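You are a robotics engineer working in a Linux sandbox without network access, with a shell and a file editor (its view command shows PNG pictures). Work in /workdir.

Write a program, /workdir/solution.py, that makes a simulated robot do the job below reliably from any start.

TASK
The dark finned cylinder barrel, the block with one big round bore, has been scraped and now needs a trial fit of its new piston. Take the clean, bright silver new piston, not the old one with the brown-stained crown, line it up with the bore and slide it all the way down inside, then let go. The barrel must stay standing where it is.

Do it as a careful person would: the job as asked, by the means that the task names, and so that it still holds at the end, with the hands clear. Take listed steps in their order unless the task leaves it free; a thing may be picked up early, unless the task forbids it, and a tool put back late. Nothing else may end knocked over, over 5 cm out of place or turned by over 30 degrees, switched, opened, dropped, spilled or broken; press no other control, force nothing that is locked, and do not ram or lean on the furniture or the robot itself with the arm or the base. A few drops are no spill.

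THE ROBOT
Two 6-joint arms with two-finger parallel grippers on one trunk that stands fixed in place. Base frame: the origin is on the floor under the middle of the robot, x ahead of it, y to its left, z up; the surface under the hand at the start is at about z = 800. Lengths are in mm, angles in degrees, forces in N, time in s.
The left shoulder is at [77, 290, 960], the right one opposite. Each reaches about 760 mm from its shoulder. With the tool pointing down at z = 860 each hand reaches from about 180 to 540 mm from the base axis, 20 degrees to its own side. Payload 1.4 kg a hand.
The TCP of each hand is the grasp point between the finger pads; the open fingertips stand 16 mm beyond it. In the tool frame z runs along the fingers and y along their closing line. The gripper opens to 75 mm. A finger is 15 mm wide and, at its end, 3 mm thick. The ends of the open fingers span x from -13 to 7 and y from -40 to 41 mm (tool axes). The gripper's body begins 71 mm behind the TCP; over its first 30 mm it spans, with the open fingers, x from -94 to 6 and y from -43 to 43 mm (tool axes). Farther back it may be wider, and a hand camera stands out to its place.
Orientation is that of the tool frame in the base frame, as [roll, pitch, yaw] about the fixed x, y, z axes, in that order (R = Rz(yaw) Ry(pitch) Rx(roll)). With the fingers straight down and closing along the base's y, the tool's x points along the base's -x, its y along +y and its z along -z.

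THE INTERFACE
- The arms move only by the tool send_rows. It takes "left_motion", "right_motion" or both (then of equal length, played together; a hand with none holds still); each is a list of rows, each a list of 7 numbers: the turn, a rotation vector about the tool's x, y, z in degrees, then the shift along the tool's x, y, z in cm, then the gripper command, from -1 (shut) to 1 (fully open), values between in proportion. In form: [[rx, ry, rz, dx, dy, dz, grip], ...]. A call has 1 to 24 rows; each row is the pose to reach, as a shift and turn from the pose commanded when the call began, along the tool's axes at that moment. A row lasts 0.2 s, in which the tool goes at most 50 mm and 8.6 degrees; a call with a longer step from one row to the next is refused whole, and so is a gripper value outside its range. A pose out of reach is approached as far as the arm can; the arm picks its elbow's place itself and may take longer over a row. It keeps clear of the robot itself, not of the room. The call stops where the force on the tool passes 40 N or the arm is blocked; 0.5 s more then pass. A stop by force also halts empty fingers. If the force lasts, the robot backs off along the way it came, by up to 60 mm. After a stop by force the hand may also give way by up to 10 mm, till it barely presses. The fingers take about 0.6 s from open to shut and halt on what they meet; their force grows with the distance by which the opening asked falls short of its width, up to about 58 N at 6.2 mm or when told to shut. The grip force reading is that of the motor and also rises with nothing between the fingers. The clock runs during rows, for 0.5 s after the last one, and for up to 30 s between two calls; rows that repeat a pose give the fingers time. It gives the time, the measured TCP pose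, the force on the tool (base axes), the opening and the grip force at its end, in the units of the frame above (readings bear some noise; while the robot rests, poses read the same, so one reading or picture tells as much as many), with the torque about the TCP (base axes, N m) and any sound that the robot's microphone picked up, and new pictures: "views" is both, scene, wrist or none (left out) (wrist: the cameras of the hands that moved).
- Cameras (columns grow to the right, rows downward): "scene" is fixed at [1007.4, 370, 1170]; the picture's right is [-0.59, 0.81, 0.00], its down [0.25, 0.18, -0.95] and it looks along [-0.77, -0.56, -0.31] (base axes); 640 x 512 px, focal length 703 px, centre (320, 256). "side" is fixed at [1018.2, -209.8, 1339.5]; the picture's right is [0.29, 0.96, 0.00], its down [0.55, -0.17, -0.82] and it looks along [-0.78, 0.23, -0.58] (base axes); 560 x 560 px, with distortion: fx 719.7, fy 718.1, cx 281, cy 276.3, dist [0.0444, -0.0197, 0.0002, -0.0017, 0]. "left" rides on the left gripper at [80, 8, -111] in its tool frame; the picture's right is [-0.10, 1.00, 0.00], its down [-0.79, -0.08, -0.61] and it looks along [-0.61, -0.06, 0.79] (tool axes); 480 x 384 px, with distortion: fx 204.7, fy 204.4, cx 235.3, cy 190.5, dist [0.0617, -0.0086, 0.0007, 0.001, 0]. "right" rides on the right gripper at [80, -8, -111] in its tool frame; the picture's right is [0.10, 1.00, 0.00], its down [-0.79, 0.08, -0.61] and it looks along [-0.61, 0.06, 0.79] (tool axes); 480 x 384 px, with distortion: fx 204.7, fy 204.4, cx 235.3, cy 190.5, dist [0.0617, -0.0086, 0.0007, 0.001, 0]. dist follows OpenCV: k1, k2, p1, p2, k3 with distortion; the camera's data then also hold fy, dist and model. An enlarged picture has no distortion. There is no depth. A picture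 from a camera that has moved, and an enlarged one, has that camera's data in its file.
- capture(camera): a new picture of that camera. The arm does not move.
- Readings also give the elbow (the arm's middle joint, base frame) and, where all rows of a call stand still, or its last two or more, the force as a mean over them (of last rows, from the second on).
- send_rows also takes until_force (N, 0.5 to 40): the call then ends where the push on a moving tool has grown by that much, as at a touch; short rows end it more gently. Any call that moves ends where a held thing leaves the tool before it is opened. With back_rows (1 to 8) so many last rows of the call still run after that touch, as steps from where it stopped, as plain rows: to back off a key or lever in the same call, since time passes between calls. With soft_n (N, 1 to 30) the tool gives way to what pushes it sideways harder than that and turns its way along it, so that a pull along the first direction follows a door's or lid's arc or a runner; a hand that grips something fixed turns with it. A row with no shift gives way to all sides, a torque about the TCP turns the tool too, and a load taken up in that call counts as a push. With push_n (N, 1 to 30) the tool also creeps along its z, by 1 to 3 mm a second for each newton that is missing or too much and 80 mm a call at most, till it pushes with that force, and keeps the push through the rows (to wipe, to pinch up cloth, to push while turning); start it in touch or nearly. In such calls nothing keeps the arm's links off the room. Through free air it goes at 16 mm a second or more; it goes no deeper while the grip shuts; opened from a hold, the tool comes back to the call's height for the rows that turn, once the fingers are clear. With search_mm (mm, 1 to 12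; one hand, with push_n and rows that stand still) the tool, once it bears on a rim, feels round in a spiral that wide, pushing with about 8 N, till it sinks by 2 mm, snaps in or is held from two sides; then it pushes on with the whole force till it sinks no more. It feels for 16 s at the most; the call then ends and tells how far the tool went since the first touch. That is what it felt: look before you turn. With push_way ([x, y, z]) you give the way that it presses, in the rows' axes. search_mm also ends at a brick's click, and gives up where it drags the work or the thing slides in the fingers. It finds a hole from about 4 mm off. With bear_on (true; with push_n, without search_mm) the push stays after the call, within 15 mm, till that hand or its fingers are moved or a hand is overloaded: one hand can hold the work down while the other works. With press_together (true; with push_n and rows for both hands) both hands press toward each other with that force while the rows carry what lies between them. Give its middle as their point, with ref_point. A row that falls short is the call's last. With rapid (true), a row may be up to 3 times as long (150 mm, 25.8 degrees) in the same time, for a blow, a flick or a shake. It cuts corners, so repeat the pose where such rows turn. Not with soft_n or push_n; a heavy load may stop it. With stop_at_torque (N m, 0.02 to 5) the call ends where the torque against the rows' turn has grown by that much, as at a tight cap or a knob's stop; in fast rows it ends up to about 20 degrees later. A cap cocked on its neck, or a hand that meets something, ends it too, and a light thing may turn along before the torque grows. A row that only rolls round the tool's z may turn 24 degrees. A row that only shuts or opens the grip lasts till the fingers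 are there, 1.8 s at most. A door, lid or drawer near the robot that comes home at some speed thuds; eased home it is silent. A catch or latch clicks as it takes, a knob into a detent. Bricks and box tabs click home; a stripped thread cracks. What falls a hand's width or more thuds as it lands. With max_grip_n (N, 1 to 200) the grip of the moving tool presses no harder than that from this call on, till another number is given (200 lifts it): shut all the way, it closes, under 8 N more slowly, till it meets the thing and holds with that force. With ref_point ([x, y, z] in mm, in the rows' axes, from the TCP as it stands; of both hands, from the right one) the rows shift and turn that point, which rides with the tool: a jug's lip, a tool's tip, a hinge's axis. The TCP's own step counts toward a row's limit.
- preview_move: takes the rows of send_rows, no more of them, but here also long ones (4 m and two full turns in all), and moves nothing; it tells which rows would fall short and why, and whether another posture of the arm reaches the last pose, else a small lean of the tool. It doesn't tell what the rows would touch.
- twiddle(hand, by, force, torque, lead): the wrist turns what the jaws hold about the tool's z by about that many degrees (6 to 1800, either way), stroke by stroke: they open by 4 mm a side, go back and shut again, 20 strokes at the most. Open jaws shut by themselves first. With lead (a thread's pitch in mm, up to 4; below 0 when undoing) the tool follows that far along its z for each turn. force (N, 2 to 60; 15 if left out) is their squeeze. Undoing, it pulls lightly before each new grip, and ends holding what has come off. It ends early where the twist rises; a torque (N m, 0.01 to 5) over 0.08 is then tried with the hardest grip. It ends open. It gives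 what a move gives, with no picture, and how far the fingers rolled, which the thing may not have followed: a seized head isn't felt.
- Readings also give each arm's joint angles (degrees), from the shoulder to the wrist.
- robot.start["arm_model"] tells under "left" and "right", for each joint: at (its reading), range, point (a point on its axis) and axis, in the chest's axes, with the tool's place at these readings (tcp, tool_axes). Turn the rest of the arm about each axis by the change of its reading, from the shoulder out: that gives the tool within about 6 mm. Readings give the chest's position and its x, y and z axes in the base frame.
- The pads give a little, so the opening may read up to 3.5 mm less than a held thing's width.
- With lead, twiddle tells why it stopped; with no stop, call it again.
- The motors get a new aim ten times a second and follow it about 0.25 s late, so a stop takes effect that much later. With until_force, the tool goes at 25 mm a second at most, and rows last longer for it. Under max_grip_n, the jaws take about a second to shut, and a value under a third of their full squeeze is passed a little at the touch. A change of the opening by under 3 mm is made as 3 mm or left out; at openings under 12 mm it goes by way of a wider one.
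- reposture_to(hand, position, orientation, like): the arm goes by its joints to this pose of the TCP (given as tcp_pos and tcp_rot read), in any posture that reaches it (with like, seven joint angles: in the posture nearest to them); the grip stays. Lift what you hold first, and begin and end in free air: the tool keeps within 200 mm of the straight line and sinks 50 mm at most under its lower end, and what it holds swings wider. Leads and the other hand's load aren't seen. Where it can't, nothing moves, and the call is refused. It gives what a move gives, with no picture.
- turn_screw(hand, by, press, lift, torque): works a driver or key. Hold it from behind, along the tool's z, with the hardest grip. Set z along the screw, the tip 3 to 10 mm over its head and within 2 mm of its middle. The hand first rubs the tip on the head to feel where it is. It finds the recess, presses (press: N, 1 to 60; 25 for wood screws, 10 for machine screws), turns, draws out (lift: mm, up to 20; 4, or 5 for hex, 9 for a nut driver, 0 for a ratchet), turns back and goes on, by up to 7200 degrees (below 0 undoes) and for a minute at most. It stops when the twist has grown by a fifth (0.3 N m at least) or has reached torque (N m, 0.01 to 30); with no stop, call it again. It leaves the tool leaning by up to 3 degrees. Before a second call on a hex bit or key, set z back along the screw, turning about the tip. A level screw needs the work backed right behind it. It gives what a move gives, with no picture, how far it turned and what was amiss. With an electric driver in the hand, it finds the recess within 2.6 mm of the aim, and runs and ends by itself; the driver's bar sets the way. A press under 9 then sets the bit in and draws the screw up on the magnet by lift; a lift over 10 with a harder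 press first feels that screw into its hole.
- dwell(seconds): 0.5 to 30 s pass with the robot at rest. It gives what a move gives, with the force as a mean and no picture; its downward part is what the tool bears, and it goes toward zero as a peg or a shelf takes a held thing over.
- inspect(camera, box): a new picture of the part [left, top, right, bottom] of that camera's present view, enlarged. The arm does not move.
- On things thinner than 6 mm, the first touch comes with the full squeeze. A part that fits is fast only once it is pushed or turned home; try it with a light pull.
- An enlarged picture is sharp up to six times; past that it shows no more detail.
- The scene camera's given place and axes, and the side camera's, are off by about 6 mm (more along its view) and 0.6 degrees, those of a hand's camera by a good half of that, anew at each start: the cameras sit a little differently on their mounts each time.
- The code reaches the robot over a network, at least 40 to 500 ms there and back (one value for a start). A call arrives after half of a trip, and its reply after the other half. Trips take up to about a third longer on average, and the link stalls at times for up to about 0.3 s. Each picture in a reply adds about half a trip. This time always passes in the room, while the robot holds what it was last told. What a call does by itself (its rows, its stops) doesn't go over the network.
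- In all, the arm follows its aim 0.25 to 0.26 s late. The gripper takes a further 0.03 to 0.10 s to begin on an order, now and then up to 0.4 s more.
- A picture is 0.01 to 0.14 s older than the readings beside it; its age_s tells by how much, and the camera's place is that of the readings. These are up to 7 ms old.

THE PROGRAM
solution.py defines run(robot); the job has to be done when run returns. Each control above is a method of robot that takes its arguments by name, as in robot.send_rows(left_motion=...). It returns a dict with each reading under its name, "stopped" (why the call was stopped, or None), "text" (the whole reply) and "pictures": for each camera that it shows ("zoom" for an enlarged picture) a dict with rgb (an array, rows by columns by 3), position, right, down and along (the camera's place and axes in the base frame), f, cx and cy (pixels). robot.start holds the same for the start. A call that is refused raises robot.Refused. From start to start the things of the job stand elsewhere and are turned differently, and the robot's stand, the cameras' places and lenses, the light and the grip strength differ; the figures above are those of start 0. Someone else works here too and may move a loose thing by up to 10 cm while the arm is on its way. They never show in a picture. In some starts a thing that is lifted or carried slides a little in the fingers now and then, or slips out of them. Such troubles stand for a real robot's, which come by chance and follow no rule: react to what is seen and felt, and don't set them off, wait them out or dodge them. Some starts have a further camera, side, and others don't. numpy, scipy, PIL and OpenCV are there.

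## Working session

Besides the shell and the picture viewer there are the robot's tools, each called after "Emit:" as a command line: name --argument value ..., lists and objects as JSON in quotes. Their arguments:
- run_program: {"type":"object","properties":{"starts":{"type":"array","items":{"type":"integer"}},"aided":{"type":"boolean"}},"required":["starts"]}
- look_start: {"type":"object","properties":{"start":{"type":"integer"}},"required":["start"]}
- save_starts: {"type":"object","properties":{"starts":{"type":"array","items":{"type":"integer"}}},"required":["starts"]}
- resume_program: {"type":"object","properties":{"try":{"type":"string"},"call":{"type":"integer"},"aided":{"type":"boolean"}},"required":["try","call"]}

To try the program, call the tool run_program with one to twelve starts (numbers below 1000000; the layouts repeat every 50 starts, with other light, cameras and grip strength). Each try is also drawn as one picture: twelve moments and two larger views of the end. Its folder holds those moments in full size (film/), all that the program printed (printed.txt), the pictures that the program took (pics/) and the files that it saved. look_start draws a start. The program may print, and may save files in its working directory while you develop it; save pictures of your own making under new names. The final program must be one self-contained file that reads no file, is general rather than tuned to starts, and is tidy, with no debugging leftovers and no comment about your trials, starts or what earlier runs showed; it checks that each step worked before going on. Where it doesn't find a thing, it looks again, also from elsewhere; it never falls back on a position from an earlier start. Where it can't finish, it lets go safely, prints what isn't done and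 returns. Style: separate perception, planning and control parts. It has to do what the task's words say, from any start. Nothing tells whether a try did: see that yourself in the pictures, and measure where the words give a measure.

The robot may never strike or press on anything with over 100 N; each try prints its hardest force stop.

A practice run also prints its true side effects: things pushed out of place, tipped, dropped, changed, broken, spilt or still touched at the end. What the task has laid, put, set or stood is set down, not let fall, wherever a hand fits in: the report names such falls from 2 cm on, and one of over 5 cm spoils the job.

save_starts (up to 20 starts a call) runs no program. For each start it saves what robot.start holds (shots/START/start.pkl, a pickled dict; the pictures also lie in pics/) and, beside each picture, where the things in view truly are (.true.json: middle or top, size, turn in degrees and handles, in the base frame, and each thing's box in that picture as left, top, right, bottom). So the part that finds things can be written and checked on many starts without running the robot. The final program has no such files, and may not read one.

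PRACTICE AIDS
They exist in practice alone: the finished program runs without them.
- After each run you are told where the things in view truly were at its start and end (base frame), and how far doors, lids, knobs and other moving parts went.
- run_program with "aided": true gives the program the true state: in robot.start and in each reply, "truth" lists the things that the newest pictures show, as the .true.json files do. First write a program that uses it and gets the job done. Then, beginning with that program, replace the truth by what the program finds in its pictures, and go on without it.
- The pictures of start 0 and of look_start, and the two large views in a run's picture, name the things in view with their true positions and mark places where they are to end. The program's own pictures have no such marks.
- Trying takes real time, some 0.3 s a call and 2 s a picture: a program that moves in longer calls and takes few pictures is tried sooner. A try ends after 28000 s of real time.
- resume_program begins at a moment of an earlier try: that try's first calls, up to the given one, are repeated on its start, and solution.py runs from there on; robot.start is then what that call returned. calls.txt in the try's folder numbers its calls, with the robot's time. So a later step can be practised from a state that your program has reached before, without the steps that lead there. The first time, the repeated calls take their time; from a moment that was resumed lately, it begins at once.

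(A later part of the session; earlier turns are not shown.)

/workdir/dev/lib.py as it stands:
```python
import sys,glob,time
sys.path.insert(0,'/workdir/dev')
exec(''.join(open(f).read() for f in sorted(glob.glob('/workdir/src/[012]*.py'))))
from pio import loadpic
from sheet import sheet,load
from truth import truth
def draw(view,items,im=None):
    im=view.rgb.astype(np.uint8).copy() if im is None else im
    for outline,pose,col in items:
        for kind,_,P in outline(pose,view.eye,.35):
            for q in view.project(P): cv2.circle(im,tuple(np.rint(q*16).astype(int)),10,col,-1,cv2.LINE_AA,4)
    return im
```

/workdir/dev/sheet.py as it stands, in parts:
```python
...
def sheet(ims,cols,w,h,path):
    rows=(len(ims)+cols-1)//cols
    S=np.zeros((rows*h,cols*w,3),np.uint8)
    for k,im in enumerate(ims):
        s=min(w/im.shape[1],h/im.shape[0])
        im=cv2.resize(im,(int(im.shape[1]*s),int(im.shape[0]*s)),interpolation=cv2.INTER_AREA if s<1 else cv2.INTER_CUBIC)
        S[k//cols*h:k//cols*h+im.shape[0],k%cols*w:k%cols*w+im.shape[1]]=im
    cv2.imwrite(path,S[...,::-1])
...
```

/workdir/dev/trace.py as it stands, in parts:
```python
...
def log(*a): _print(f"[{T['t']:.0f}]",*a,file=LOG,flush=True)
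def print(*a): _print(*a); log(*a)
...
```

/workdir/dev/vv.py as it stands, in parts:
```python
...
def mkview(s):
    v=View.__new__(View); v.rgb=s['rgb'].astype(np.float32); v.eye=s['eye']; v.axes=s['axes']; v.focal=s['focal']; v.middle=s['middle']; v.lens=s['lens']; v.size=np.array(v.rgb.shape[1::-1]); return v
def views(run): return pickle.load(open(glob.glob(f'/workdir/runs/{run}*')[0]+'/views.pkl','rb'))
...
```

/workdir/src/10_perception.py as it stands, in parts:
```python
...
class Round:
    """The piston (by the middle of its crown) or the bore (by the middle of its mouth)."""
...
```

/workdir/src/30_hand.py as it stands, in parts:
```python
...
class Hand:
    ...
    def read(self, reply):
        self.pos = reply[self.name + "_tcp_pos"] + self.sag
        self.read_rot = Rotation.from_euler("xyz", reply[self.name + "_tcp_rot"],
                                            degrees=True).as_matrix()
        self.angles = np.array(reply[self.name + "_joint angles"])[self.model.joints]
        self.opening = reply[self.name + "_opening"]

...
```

```bash
cd /workdir && grep -A75 "r 717" runs/062_start39/log.txt | grep -v "lean\|bore#" | cut -c1-200 | head -60; echo; grep -A110 "r 717" runs/062_start24/log.txt | grep -v "bore" | cut -c1-200 | head -70
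```

```text
[85] r 717.1019638171354
[89] opening 75 -> 74.5 at [658.   -19.   852.04]
[100] LOCATED the barrel's bore [491.67 198.39 888.  ]
[100] LOCATED the new piston [726.16   6.36 838.  ]
[100] PLAN Plan(hand='left', tilt=62, azimuth=np.float64(-23.795061472308713), cost=np.float64(94.08792193839986), relay=None) [726.16   6.36 838.  ] [491.67 198.39 888.  ] 1.0s
[100]   fingers [-4.1  2.  -1.8] 0.54
[112] Setback: the piston is not where it was seen.
[120] LOCATED the barrel's bore [491.67 198.39 888.  ]
[120] LOCATED the new piston [726.29   6.31 838.  ]
[120] PLAN Plan(hand='left', tilt=62, azimuth=np.float64(-23.794876578156224), cost=np.float64(94.73631345321425), relay=None) [726.29   6.31 838.  ] [491.67 198.39 888.  ] 1.1s
[131] Setback: the piston is not where it was seen.
[139] LOCATED the barrel's bore [491.67 198.39 888.  ]
[139] LOCATED the new piston [726.29   6.3  838.  ]
[139] PLAN Plan(hand='left', tilt=62, azimuth=np.float64(-23.795173708445525), cost=np.float64(94.77601108814082), relay=None) [726.29   6.3  838.  ] [491.67 198.39 888.  ] 1.3s
[151] Setback: the piston is not where it was seen.
[159] LOCATED the barrel's bore [491.68 198.38 888.  ]
[159] LOCATED the new piston [726.28   6.31 838.  ]
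[159] PLAN Plan(hand='left', tilt=62, azimuth=np.float64(-23.79486119340642), cost=np.float64(94.71636290298233), relay=None) [726.28   6.31 838.  ] [491.68 198.38 888.  ] 1.1s
[187] Setback: the piston is not where it was seen.
[226] LOCATED the barrel's bore None
[226] LOCATED the new piston [726.29   6.3  838.  ]
[226] Setback: the barrel's bore is nowhere to be seen.
[268] LOCATED the barrel's bore None
[268] LOCATED the new piston [726.29   6.3  838.  ]

[156] r 717.5722347755998
[161] opening 75 -> 74.9 at [668.9  -49.   850.37]
[172]   piston#20 [743.2 -13.2 836.5] [-0.2  0.1] q0.83 moved [-1.8 -0.7 -1.5] clean True el0.65 0.2s
[172] LOCATED the new piston [743.39 -12.47 838.  ]
[172] PLAN Plan(hand='right', tilt=65, azimuth=np.float64(34.8103272114617), cost=np.float64(139.7146983834793), relay=array([703.39, -12.47, 800.  ])) [743.39 -12.47 838.  ] [646.03  81.6  888.  ] 1.
[188]   piston#21 [736.1 -15.2 840.9] [ 0.6 -2. ] q0.39 moved [-7.3 -2.7  2.9] clean True el0.50 1.7s
[188] Setback: the piston is not where it was seen.
[195]   piston#23 [743.2 -13.2 836.5] [-0.2  0.1] q0.84 moved [-1.8 -0.7 -1.5] clean True el0.65 0.2s
[195] LOCATED the new piston [743.39 -12.45 838.  ]
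[195] PLAN Plan(hand='right', tilt=65, azimuth=np.float64(34.811906685014996), cost=np.float64(139.78664809280326), relay=array([703.39, -12.45, 800.  ])) [743.39 -12.45 838.  ] [646.04  81.61 888.  ]
[211]   piston#24 [744.6  -7.5 836.4] [1.6 0.3] q0.34 moved [ 1.2  5.  -1.6] clean True el0.47 1.7s
[211] Setback: the piston is not where it was seen.
[217]   piston#26 [743.2 -13.2 836.5] [-0.2  0.1] q0.83 moved [-1.8 -0.7 -1.5] clean True el0.65 0.2s
[217] LOCATED the new piston [743.39 -12.45 838.  ]
[217] PLAN Plan(hand='right', tilt=65, azimuth=np.float64(34.811509269672584), cost=np.float64(139.78601350476163), relay=array([703.39, -12.45, 800.  ])) [743.39 -12.45 838.  ] [646.04  81.61 888.  ]
[233]   piston#27 [740.6 -11.3 838.8] [ 1.1 -1. ] q0.38 moved [-2.8  1.1  0.8] clean True el0.48 1.9s
[233] Setback: the piston is not where it was seen.
[240]   piston#29 [743.2 -13.2 836.5] [-0.2  0.1] q0.83 moved [-1.8 -0.7 -1.5] clean True el0.65 0.2s
[240] LOCATED the new piston [743.39 -12.46 838.  ]
[240] PLAN Plan(hand='right', tilt=65, azimuth=np.float64(34.81123175279258), cost=np.float64(139.76639038112467), relay=array([703.39, -12.46, 800.  ])) [743.39 -12.46 838.  ] [646.03  81.6  888.  ] 
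[256]   piston#30 [740.1 -12.4 839.3] [ 1.9 -1.1] q0.35 moved [-3.3  0.1  1.3] clean True el0.48 2.0s
[256] Setback: the piston is not where it was seen.
[263]   piston#32 [743.2 -13.2 836.5] [-0.2  0.1] q0.82 moved [-1.8 -0.7 -1.5] clean True el0.65 0.2s
[263] LOCATED the new piston [743.39 -12.46 838.  ]
[263] PLAN Plan(hand='right', tilt=65, azimuth=np.float64(34.81098622552834), cost=np.float64(139.7521533366209), relay=array([703.39, -12.46, 800.  ])) [743.39 -12.46 838.  ] [646.03  81.6  888.  ] 0
[278]   piston#33 [738.3 -13.5 839.8] [ 0.5 -1.6] q0.42 moved [-5.  -1.   1.8] clean True el0.49 1.8s
[278] Setback: the piston is not where it was seen.
[285]   piston#35 [743.2 -13.2 836.4] [-0.2  0.1] q0.83 moved [-1.8 -0.7 -1.6] clean True el0.65 0.3s
[285] LOCATED the new piston [743.38 -12.49 838.  ]
[285] PLAN Plan(hand='right', tilt=65, azimuth=np.float64(34.80937809282105), cost=np.float64(139.61411852642328), relay=array([703.38, -12.49, 800.  ])) [743.38 -12.49 838.  ] [646.04  81.62 888.  ] 
[301]   piston#36 [740.3 -11.1 838.5] [ 1.4 -0.7] q0.37 moved [-3.1  1.4  0.5] clean True el0.48 1.8s
[301] Setback: the piston is not where it was seen.
[308]   piston#38 [743.2 -13.2 836.5] [-0.2  0.1] q0.83 moved [-1.8 -0.7 -1.5] clean True el0.65 0.3s
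[308] LOCATED the new piston [743.39 -12.46 838.  ]
[308] PLAN Plan(hand='right', tilt=65, azimuth=np.float64(34.8108702725395), cost=np.float64(139.7281787678432), relay=array([703.39, -12.46, 800.  ])) [743.39 -12.46 838.  ] [646.04  81.61 888.  ] 0.
[324]   piston#39 [738.7 -13.3 839.9] [ 0.9 -1.7] q0.48 moved [-4.7 -0.8  1.9] clean True el0.49 1.9s
[324]   lean [ 0.8  0.2 -1.7] sag -1.5
[334]   piston#40 [740.4 -17.3 838.7] [ 0.1 -0.1] q0.70 moved [-0.7  0.4  0.7] clean True el0.20 0.1s
[334]   lean [ 0.9  0.2 -1.8] sag -2.2
[341]   piston#41 [740.  -16.7 838.7] [-0.3 -0. ] q0.58 moved [-0.4  0.7  0.7] clean True el0.01 0.2s
[341]   lean [ 0.8  0.5 -1.7] sag -2.8
[348]   piston#42 [740. -16. 838.] [0.4 0.1] q0.54 moved [0.1 0.7 0. ] clean True el-0.13 1.5s
[348]   lean [ 0.8  0.1 -1.8] sag -2.8
[351] opening 0 -> 49.2 at [732.3  -22.7  843.05]
[358]   piston#43 [713.1 -31.2 839.6] [1.8 0.6] q0.57 moved [ 1.1 -1.3  0.6] clean True el-0.13 1.5s
[364]   piston#44 [713.  -31.5 839.6] [1.8 0.6] q0.55 moved [ 1.1 -1.3  0.6] clean True el-0.13 1.5s
[364]   held [ 0.2 -0.2 11.6] [-52.   0.] q0.55 open 49.2
[372] MOVE to [ 0.  0. 25.] t0.0 F0.0 w0 -> [-0.4  0.7 16.3] [ 0.6 -0.3] bend 56
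[376]   piston#45 [703.1 -11.8 854.1] [0.7 0.2] q0.51 moved [ 0.1  0.1 -0. ] clean True el-0.13 0.9s
[382]   piston#46 [703.2 -11.8 854.5] [0.7 0.2] q0.51 moved [ 0.1  0.1 -0. ] clean True el-0.13 1.6s
[382]   held [ 0.1 -0.2 11.7] [-52.   0.] q0.51 open 49.2
[387] MOVE to [ 0.  0. 10.] t0.0 F0.0 w0 -> [ 0.4 -1.5 17.5] [-0.4  0.1] bend 57
[389] MOVE to [0. 0. 3.] t0.0 F0.3 w0 -> [-1.4  1.5  3.7] [ 0.3 -0.2] bend 58
[392] MOVE to [0.  0.  0.7] t0.0 F0.3 w0 -> [-0.2  0.7  2.8] [ 0.1 -0.1] bend 57
[393] opening 75.0 -> 74.9 at [697.5  -19.4  848.75]
[403]   piston#48 [702.   -9.8 836.3] [-0.2  0.1] q0.75 moved [-0.5  0.2 -1.7] clean True el0.65 0.2s
[403] LOCATED the new piston [702.3   -8.96 838.  ]
[403] PLAN Plan(hand='right', tilt=60, azimuth=np.float64(36.36797521484898), cost=np.float64(128.64500190887324), relay=array([480.,   0., 800.])) [702.3   -8.96 838.  ] [645.97  82.25 888.  ] 0.8s
[419]   piston#49 [699.3 -15.5 837. ] [-0.   0.1] q0.62 moved [-3.  -6.5 -1. ] clean True el0.53 0.2s
[419]   lean [ 0.8  0.  -1.7] sag -2.0
[427]   piston#50 [699.6 -13.5 838.1] [-0.1 -0.1] q0.69 moved [0.3 1.6 0.1] clean True el0.21 0.2s
[427]   lean [ 0.8  0.1 -1.7] sag -1.9
[434]   piston#51 [698.9 -13.2 838.4] [-0.2 -0.1] q0.57 moved [-0.6  0.5  0.4] clean True el0.04 1.6s
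[434]   lean [ 0.8  0.3 -1.7] sag -2.3
[446]   piston#52 [698.6 -11.6 838.2] [0.2 0. ] q0.55 moved [-0.2  1.5  0.2] clean True el-0.09 1.4s
[446]   lean [ 0.8  0.2 -1.7] sag -2.5
[456]   piston#53 [697.9 -10.9 837.5] [ 0.1 -0. ] q0.51 moved [-0.7  0.7 -0.5] clean True el-0.10 1.3s
[456]   lean [ 0.8  0.1 -1.8] sag -2.0
[467]   piston#54 [697.1 -10.  838.1] [0.1 0.1] q0.52 moved [-0.7  0.9  0.1] clean True el-0.10 1.4s
[467]   lean [ 0.8 -0.1 -1.8] sag -2.1
```

View /workdir/runs/062_start39/film.png

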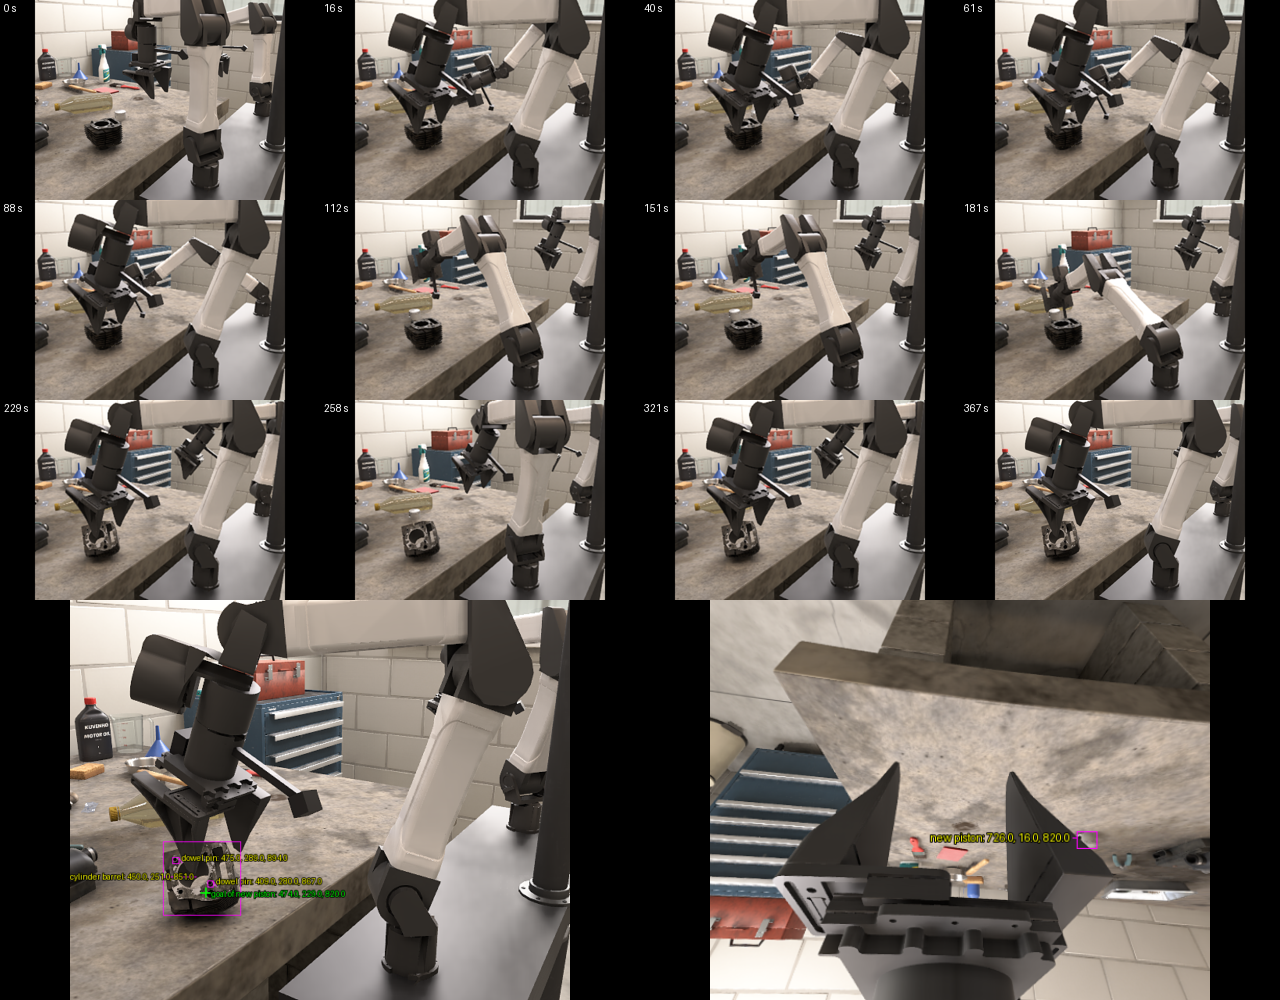

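```bash
cd /workdir && awk '/^\[(1[0-9][0-9])\]/' runs/062_start39/log.txt | grep -v "bore" | cut -c1-170; grep -n "" runs/062_start39/calls.txt | awk '$2>155 && $2<205' | cut -c1-100; python3 - <<'E'
exec(open('/workdir/dev/vv.py').read().split("if __name__")[0])
ims=[]
import re
for run in ('062_start39','062_start24'):
    V=views(run); L=open(glob.glob(f'/workdir/runs/{run}*')[0]+'/log.txt').read()
    ks=[int(k) for t,k in re.findall(r'\[(\d+)\]   piston#(\d+)',L) if (105<int(t)<200 if '39' in run else 180<int(t)<240) and V[int(k)]['eye'][2]<1100]
    for k in ks: 
        print(run,k,V[k]['eye'].round(),np.round(V[k]['piston'][0]),V[k]['piston'][2]); ims.append(draw(mkview(V[k]),[(piston_outline,Round(*V[k]['piston']),(255,0,0))]))
sheet(ims[:12],4,480,384,'/workdir/dev/s.png')
E
```

```text
[100]   piston#14 [725.4   7.  835.8] [-0.1  0.3] q0.73 moved [ 0.4  2.  -2.2] clean True el0.83 0.1s
[100] LOCATED the new piston [726.16   6.36 838.  ]
[100] PLAN Plan(hand='left', tilt=62, azimuth=np.float64(-23.795061472308713), cost=np.float64(94.08792193839986), relay=None) [726.16   6.36 838.  ] [491.67 198.39 888. 
[100]   fingers [-4.1  2.  -1.8] 0.54
[112]   piston#15 [740.4 -36.3 871. ] [ 9.9 -5.8] q0.16 moved [ 14.2 -42.6  33. ] clean True el0.13 2.1s
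[112] Setback: the piston is not where it was seen.
[120]   piston#17 [725.6   6.9 836.2] [-0.1  0.3] q0.73 moved [ 0.6 -0.6 -1.8] clean True el0.83 0.2s
[120] LOCATED the new piston [726.29   6.31 838.  ]
[120] PLAN Plan(hand='left', tilt=62, azimuth=np.float64(-23.794876578156224), cost=np.float64(94.73631345321425), relay=None) [726.29   6.31 838.  ] [491.67 198.39 888. 
[131]   piston#18 [732.  -26.6 879.5] [5.9 0.6] q0.15 moved [  5.7 -32.9  41.5] clean True el0.24 2.2s
[131] Setback: the piston is not where it was seen.
[139]   piston#20 [725.7   6.8 836.2] [-0.1  0.3] q0.73 moved [ 0.7 -0.7 -1.8] clean True el0.83 0.2s
[139] LOCATED the new piston [726.29   6.3  838.  ]
[139] PLAN Plan(hand='left', tilt=62, azimuth=np.float64(-23.795173708445525), cost=np.float64(94.77601108814082), relay=None) [726.29   6.3  838.  ] [491.67 198.39 888. 
[151]   piston#21 [716.4 -19.5 883.1] [ 4.9 -5.8] q0.17 moved [ -9.9 -25.8  45.1] clean True el0.20 2.2s
[151] Setback: the piston is not where it was seen.
[159]   piston#23 [725.6   6.9 836.1] [-0.1  0.3] q0.73 moved [ 0.6 -0.6 -1.9] clean True el0.83 0.2s
[159] LOCATED the new piston [726.28   6.31 838.  ]
[159] PLAN Plan(hand='left', tilt=62, azimuth=np.float64(-23.79486119340642), cost=np.float64(94.71636290298233), relay=None) [726.28   6.31 838.  ] [491.68 198.38 888.  
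[171]   piston#24 [724.6  19.8 825.1] [ 2.7 -1. ] q0.46 moved [ -1.6  13.5 -12.9] clean True el0.49 2.1s
[171]   lean [-0.1 -2.8  0.2] sag 8.2
[176]   piston#25 [733.8  17.  838.4] [-0.2  0.2] q0.70 moved [ 1.6 -0.   0.4] clean True el0.18 0.1s
[176]   lean [-0.1 -2.6  0.3] sag 8.0
[182]   piston#26 [734.7  14.5 838.8] [ 0.1 -0. ] q0.61 moved [ 1.1 -2.7  0.8] clean True el-0.05 0.1s
[182]   lean [-0.1 -2.6  0.2] sag 7.2
[187]   piston#27 [732.   16.1 839.2] [-1.8  0.7] q0.18 moved [-2.7  1.6  1.2] clean True el-0.03 1.4s
[187] Setback: the piston is not where it was seen.
95:95 158.9 s send_rows
96:96 159.2 s capture
97:97 160.6 s inspect
98:98 161.0 s capture
99:99 163.7 s inspect
100:100 170.6 s send_rows
101:101 170.9 s capture
102:102 176.4 s send_rows
103:103 176.7 s inspect
104:104 179.1 s send_rows
105:105 180.9 s send_rows
106:106 182.4 s send_rows
107:107 182.7 s inspect
108:108 184.5 s send_rows
109:109 185.6 s send_rows
110:110 186.8 s send_rows
111:111 187.0 s inspect
112:112 190.0 s send_rows
113:113 193.5 s send_rows
114:114 197.1 s send_rows
115:115 197.3 s capture
116:116 198.8 s inspect
117:117 199.8 s inspect
118:118 200.7 s inspect
119:119 201.7 s inspect
120:120 202.7 s capture
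121:121 204.1 s inspect
062_start39 15 [514. 107. 963.] [740. -36. 871.] 0.15654167692333104
062_start39 18 [513. 110. 966.] [732. -27. 879.] 0.149566738231146
062_start39 21 [511. 108. 965.] [716. -19. 883.] 0.1652997272323835
062_start39 24 [515. 108. 966.] [725.  20. 825.] 0.45624349538379916
062_start39 25 [559.  96. 872.] [734.  17. 838.] 0.6977904228325772
062_start39 26 [586.  90. 830.] [735.  15. 839.] 0.6079224066038208
062_start39 27 [607.  78. 830.] [732.  16. 839.] 0.1764974441381314
062_start24 21 [ 558. -155.  968.] [736. -15. 841.] 0.38612646207198187
062_start24 24 [ 560. -154.  969.] [745.  -7. 836.] 0.34288464295456245
062_start24 27 [ 557. -156.  970.] [741. -11. 839.] 0.3830463213811849
```

View /workdir/dev/s.png

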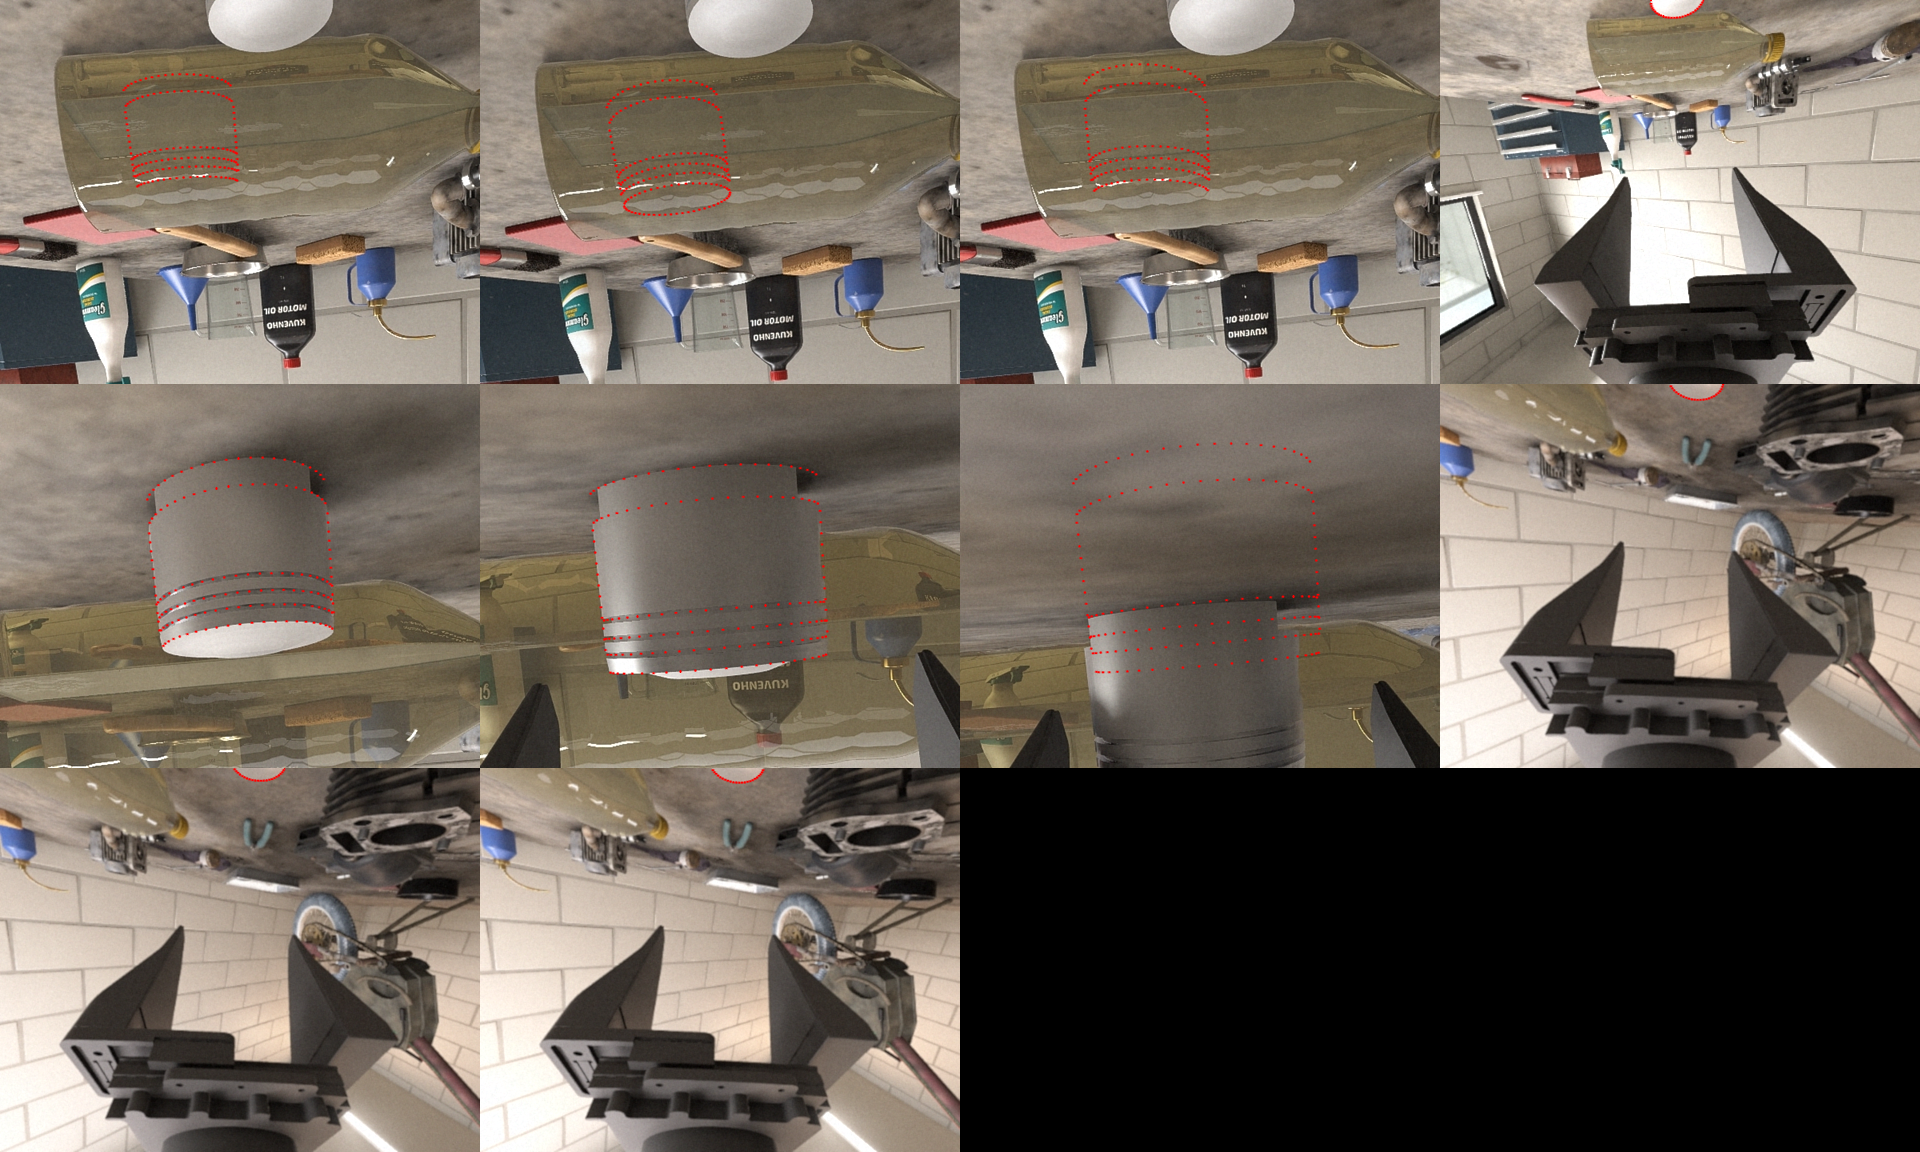

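```bash
cd /workdir && cat > dev/m31.py <<'E'
def run(robot):
    r=robot.start
    print({k:r[k] for k in r if k.startswith('left')}); print(r['text'][-600:])
    for _ in range(2):
        r=robot.dwell(seconds=.5); print({k:r[k] for k in r if k.startswith('left')})
    for c in ('scene','side'):
        robot.capture(camera=c)
E
cat src/*.py dev/trace.py dev/m31.py > solution.py; ls runs/062_start39/pics | tail -150 | head -5; sed -n 100,116p runs/062_start39/calls.txt
```

```text
155_zoom.json
155_zoom.png
156_zoom.json
156_zoom.png
159_right.json
100 170.6 s send_rows
101 170.9 s capture
102 176.4 s send_rows
103 176.7 s inspect
104 179.1 s send_rows
105 180.9 s send_rows
106 182.4 s send_rows
107 182.7 s inspect
108 184.5 s send_rows
109 185.6 s send_rows
110 186.8 s send_rows
111 187.0 s inspect
112 190.0 s send_rows
113 193.5 s send_rows
114 197.1 s send_rows
115 197.3 s capture
116 198.8 s inspect
```

Emit:
resume_program --try "062_start39" --call 110

```text
start 39: the program ran to its end; ended at 190 s after 4 calls; force stops 0; side effects: none; picture: runs/063_start39/film.png
truly, at the start (base frame, mm): new piston middle [620.0, -40.0, 820.0], turned -125.0 degrees; cylinder bore top [491.0, 210.0, 800.0], turned -171.0 degrees; dowel pin middle [458.0, 197.0, 888.0], turned 159.0 degrees; cylinder barrel middle [486.0, 202.0, 844.0], turned 159.0 degrees; dowel pin middle [524.0, 223.0, 888.0], turned 159.0 degrees
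truly, at the end (base frame, mm): new piston middle [726.0, 16.0, 820.0], turned -112.0 degrees; cylinder bore top [491.0, 210.0, 800.0], turned -171.0 degrees; petrol bottle middle [832.0, -21.0, 843.0], turned 149.0 degrees; bottle cap middle [897.0, 88.0, 843.0], turned 149.0 degrees; dowel pin middle [524.0, 223.0, 888.0], turned 159.0 degrees; cylinder barrel middle [486.0, 202.0, 844.0], turned 159.0 degrees; pliers middle [920.0, 270.0, 808.0], turned 38.0 degrees; dowel pin middle [458.0, 197.0, 888.0], turned 159.0 degrees; air filter box middle [734.0, 388.0, 843.0], turned -90.0 degrees; plastic wrapper middle [1097.0, 10.0, 804.0], its own corners [[1060.0, 28.0, 802.0], [1112.0, -28.0, 805.0], [1134.0, -8.0, 808.0], [1082.0, 48.0, 802.0]], 88% lying open; camshaft middle [1115.0, 77.0, 815.0], turned -59.0 degrees
{'left_tcp_pos': [728.2, 17.7, 851.3], 'left_tcp_rot': [-179.5, 61.8, 156.4], 'left_contact_force': [-2.8, 1.3, 3.7], 'left_wrist_torque': [-0.09, -0.04, -0.01], 'left_opening': 75.1, 'left_finger_force': 0.1, 'left_joint angles': [22.6, 84.2, 0.0, 15.7, 18.2, 88.7, -0.5], 'left_elbow': [320.9, 191.1, 987.1], 'left hand out of reach, approached as far as the arm can': 'row 2 (row 2: the arm is stretched; short by 8.0 mm and 1.0 degrees)', "left joints allow a turn about the tool's z of": [110.0, -120.0]}
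, 987.1]
left hand out of reach, approached as far as the arm can: row 2 (row 2: the arm is stretched; short by 8.0 mm and 1.0 degrees)
right_tcp_pos: [250.2, -419.2, 1029.1]
right_tcp_rot: [178.7, 21.3, 178.3]
right_contact_force: [-0.7, -0.4, -0.4]
right_wrist_torque: [-0.04, 0.03, -0.05]
right_opening: 74.5
right_finger_force: 0.0
right_joint angles: [-35.5, -17.0, 0.0, 107.5, 72.3, 77.3, -32.1]
right_elbow: [13.1, -267.1, 1211.9]
left joints allow a turn about the tool's z of: [110.0, -120.0]
chest position: [0.2, -0.0, 960.1]
chest axes: [[1.0, 0.0, 0.0], [0.0, 1.0, 0.0], [0.0, 0.0, 1.0]]
{'left_tcp_pos': [724.7, 19.7, 841.9], 'left_tcp_rot': [-179.4, 60.2, 156.5], 'left_contact_force': [-4.3, 2.2, 1.7], 'left_mean force': [-3.94, 1.94, 3.25], 'left_wrist_torque': [-0.03, -0.12, 0.01], 'left_opening': 75.1, 'left_finger_force': 0.0, 'left_joint angles': [22.6, 84.2, 0.0, 16.7, 18.9, 88.7, -0.5], 'left_elbow': [320.9, 191.1, 987.1]}
{'left_tcp_pos': [725.9, 19.2, 846.5], 'left_tcp_rot': [-179.5, 60.8, 156.5], 'left_contact_force': [-3.7, 1.3, 3.1], 'left_mean force': [-3.41, 1.67, 2.57], 'left_wrist_torque': [-0.05, -0.08, 0.01], 'left_opening': 75.1, 'left_finger_force': 0.1, 'left_joint angles': [22.6, 84.2, 0.0, 16.1, 18.9, 88.7, -0.5], 'left_elbow': [320.9, 191.1, 987.1]}
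```

Emit:
resume_program --try "062_start39" --call 112

```text
start 39: the program ran to its end; ended at 193 s after 4 calls; force stops 0; side effects: none; picture: runs/064_start39/film.png
truly, at the start (base frame, mm): new piston middle [620.0, -40.0, 820.0], turned -125.0 degrees; cylinder bore top [491.0, 210.0, 800.0], turned -171.0 degrees; dowel pin middle [458.0, 197.0, 888.0], turned 159.0 degrees; cylinder barrel middle [486.0, 202.0, 844.0], turned 159.0 degrees; dowel pin middle [524.0, 223.0, 888.0], turned 159.0 degrees
truly, at the end (base frame, mm): new piston middle [726.0, 16.0, 820.0], turned -112.0 degrees; cylinder bore top [491.0, 210.0, 800.0], turned -171.0 degrees; petrol bottle middle [832.0, -21.0, 843.0], turned 149.0 degrees; bottle cap middle [897.0, 88.0, 843.0], turned 149.0 degrees; dowel pin middle [524.0, 223.0, 888.0], turned 159.0 degrees; cylinder barrel middle [486.0, 202.0, 844.0], turned 159.0 degrees; pliers middle [920.0, 270.0, 808.0], turned 38.0 degrees; dowel pin middle [458.0, 197.0, 888.0], turned 159.0 degrees; air filter box middle [734.0, 388.0, 843.0], turned -90.0 degrees; plastic wrapper middle [1097.0, 10.0, 804.0], its own corners [[1060.0, 28.0, 802.0], [1112.0, -28.0, 805.0], [1134.0, -8.0, 808.0], [1082.0, 48.0, 802.0]], 88% lying open; camshaft middle [1115.0, 77.0, 815.0], turned -59.0 degrees; rocker arm middle [1139.0, 120.0, 809.0], turned -83.0 degrees
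{'left_tcp_pos': [724.2, 19.8, 877.9], 'left_tcp_rot': [-179.4, 61.4, 156.5], 'left_contact_force': [-3.6, 1.5, 3.2], 'left_wrist_torque': [-0.08, -0.11, -0.02], 'left_opening': 75.1, 'left_finger_force': 0.1, 'left_joint angles': [22.6, 81.0, 0.0, 15.9, 21.8, 88.6, -0.4], 'left_elbow': [318.9, 192.1, 1001.1], 'left hand out of reach, approached as far as the arm can': 'row 3 (row 3: the arm is stretched; short by 11.0 mm and 0.0 degrees)', "left joints allow a turn about the tool's z of": [110.0, -120.0]}
1001.1]
left hand out of reach, approached as far as the arm can: row 3 (row 3: the arm is stretched; short by 11.0 mm and 0.0 degrees)
right_tcp_pos: [250.2, -419.2, 1029.1]
right_tcp_rot: [178.7, 21.3, 178.3]
right_contact_force: [-0.7, -0.4, -0.4]
right_wrist_torque: [-0.05, 0.03, -0.05]
right_opening: 74.5
right_finger_force: 0.0
right_joint angles: [-35.5, -17.0, 0.0, 107.5, 72.3, 77.3, -32.1]
right_elbow: [13.1, -267.1, 1211.9]
left joints allow a turn about the tool's z of: [110.0, -120.0]
chest position: [0.2, -0.0, 960.1]
chest axes: [[1.0, 0.0, 0.0], [0.0, 1.0, 0.0], [0.0, 0.0, 1.0]]
{'left_tcp_pos': [723.7, 20.0, 874.9], 'left_tcp_rot': [-179.4, 61.0, 156.5], 'left_contact_force': [-2.2, 1.4, 1.5], 'left_mean force': [-2.46, 1.32, 2.1], 'left_wrist_torque': [-0.01, -0.1, 0.0], 'left_opening': 75.1, 'left_finger_force': 0.0, 'left_joint angles': [22.6, 81.5, 0.0, 15.3, 22.3, 88.6, -0.5], 'left_elbow': [320.2, 191.9, 998.8]}
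{'left_tcp_pos': [723.7, 20.0, 874.9], 'left_tcp_rot': [-179.4, 61.0, 156.5], 'left_contact_force': [-2.2, 0.4, 1.7], 'left_mean force': [-2.26, 1.04, 2.36], 'left_wrist_torque': [-0.06, -0.07, 0.0], 'left_opening': 75.1, 'left_finger_force': 0.0, 'left_joint angles': [22.6, 81.5, 0.0, 15.2, 22.3, 88.6, -0.5], 'left_elbow': [320.2, 191.9, 998.8]}
```

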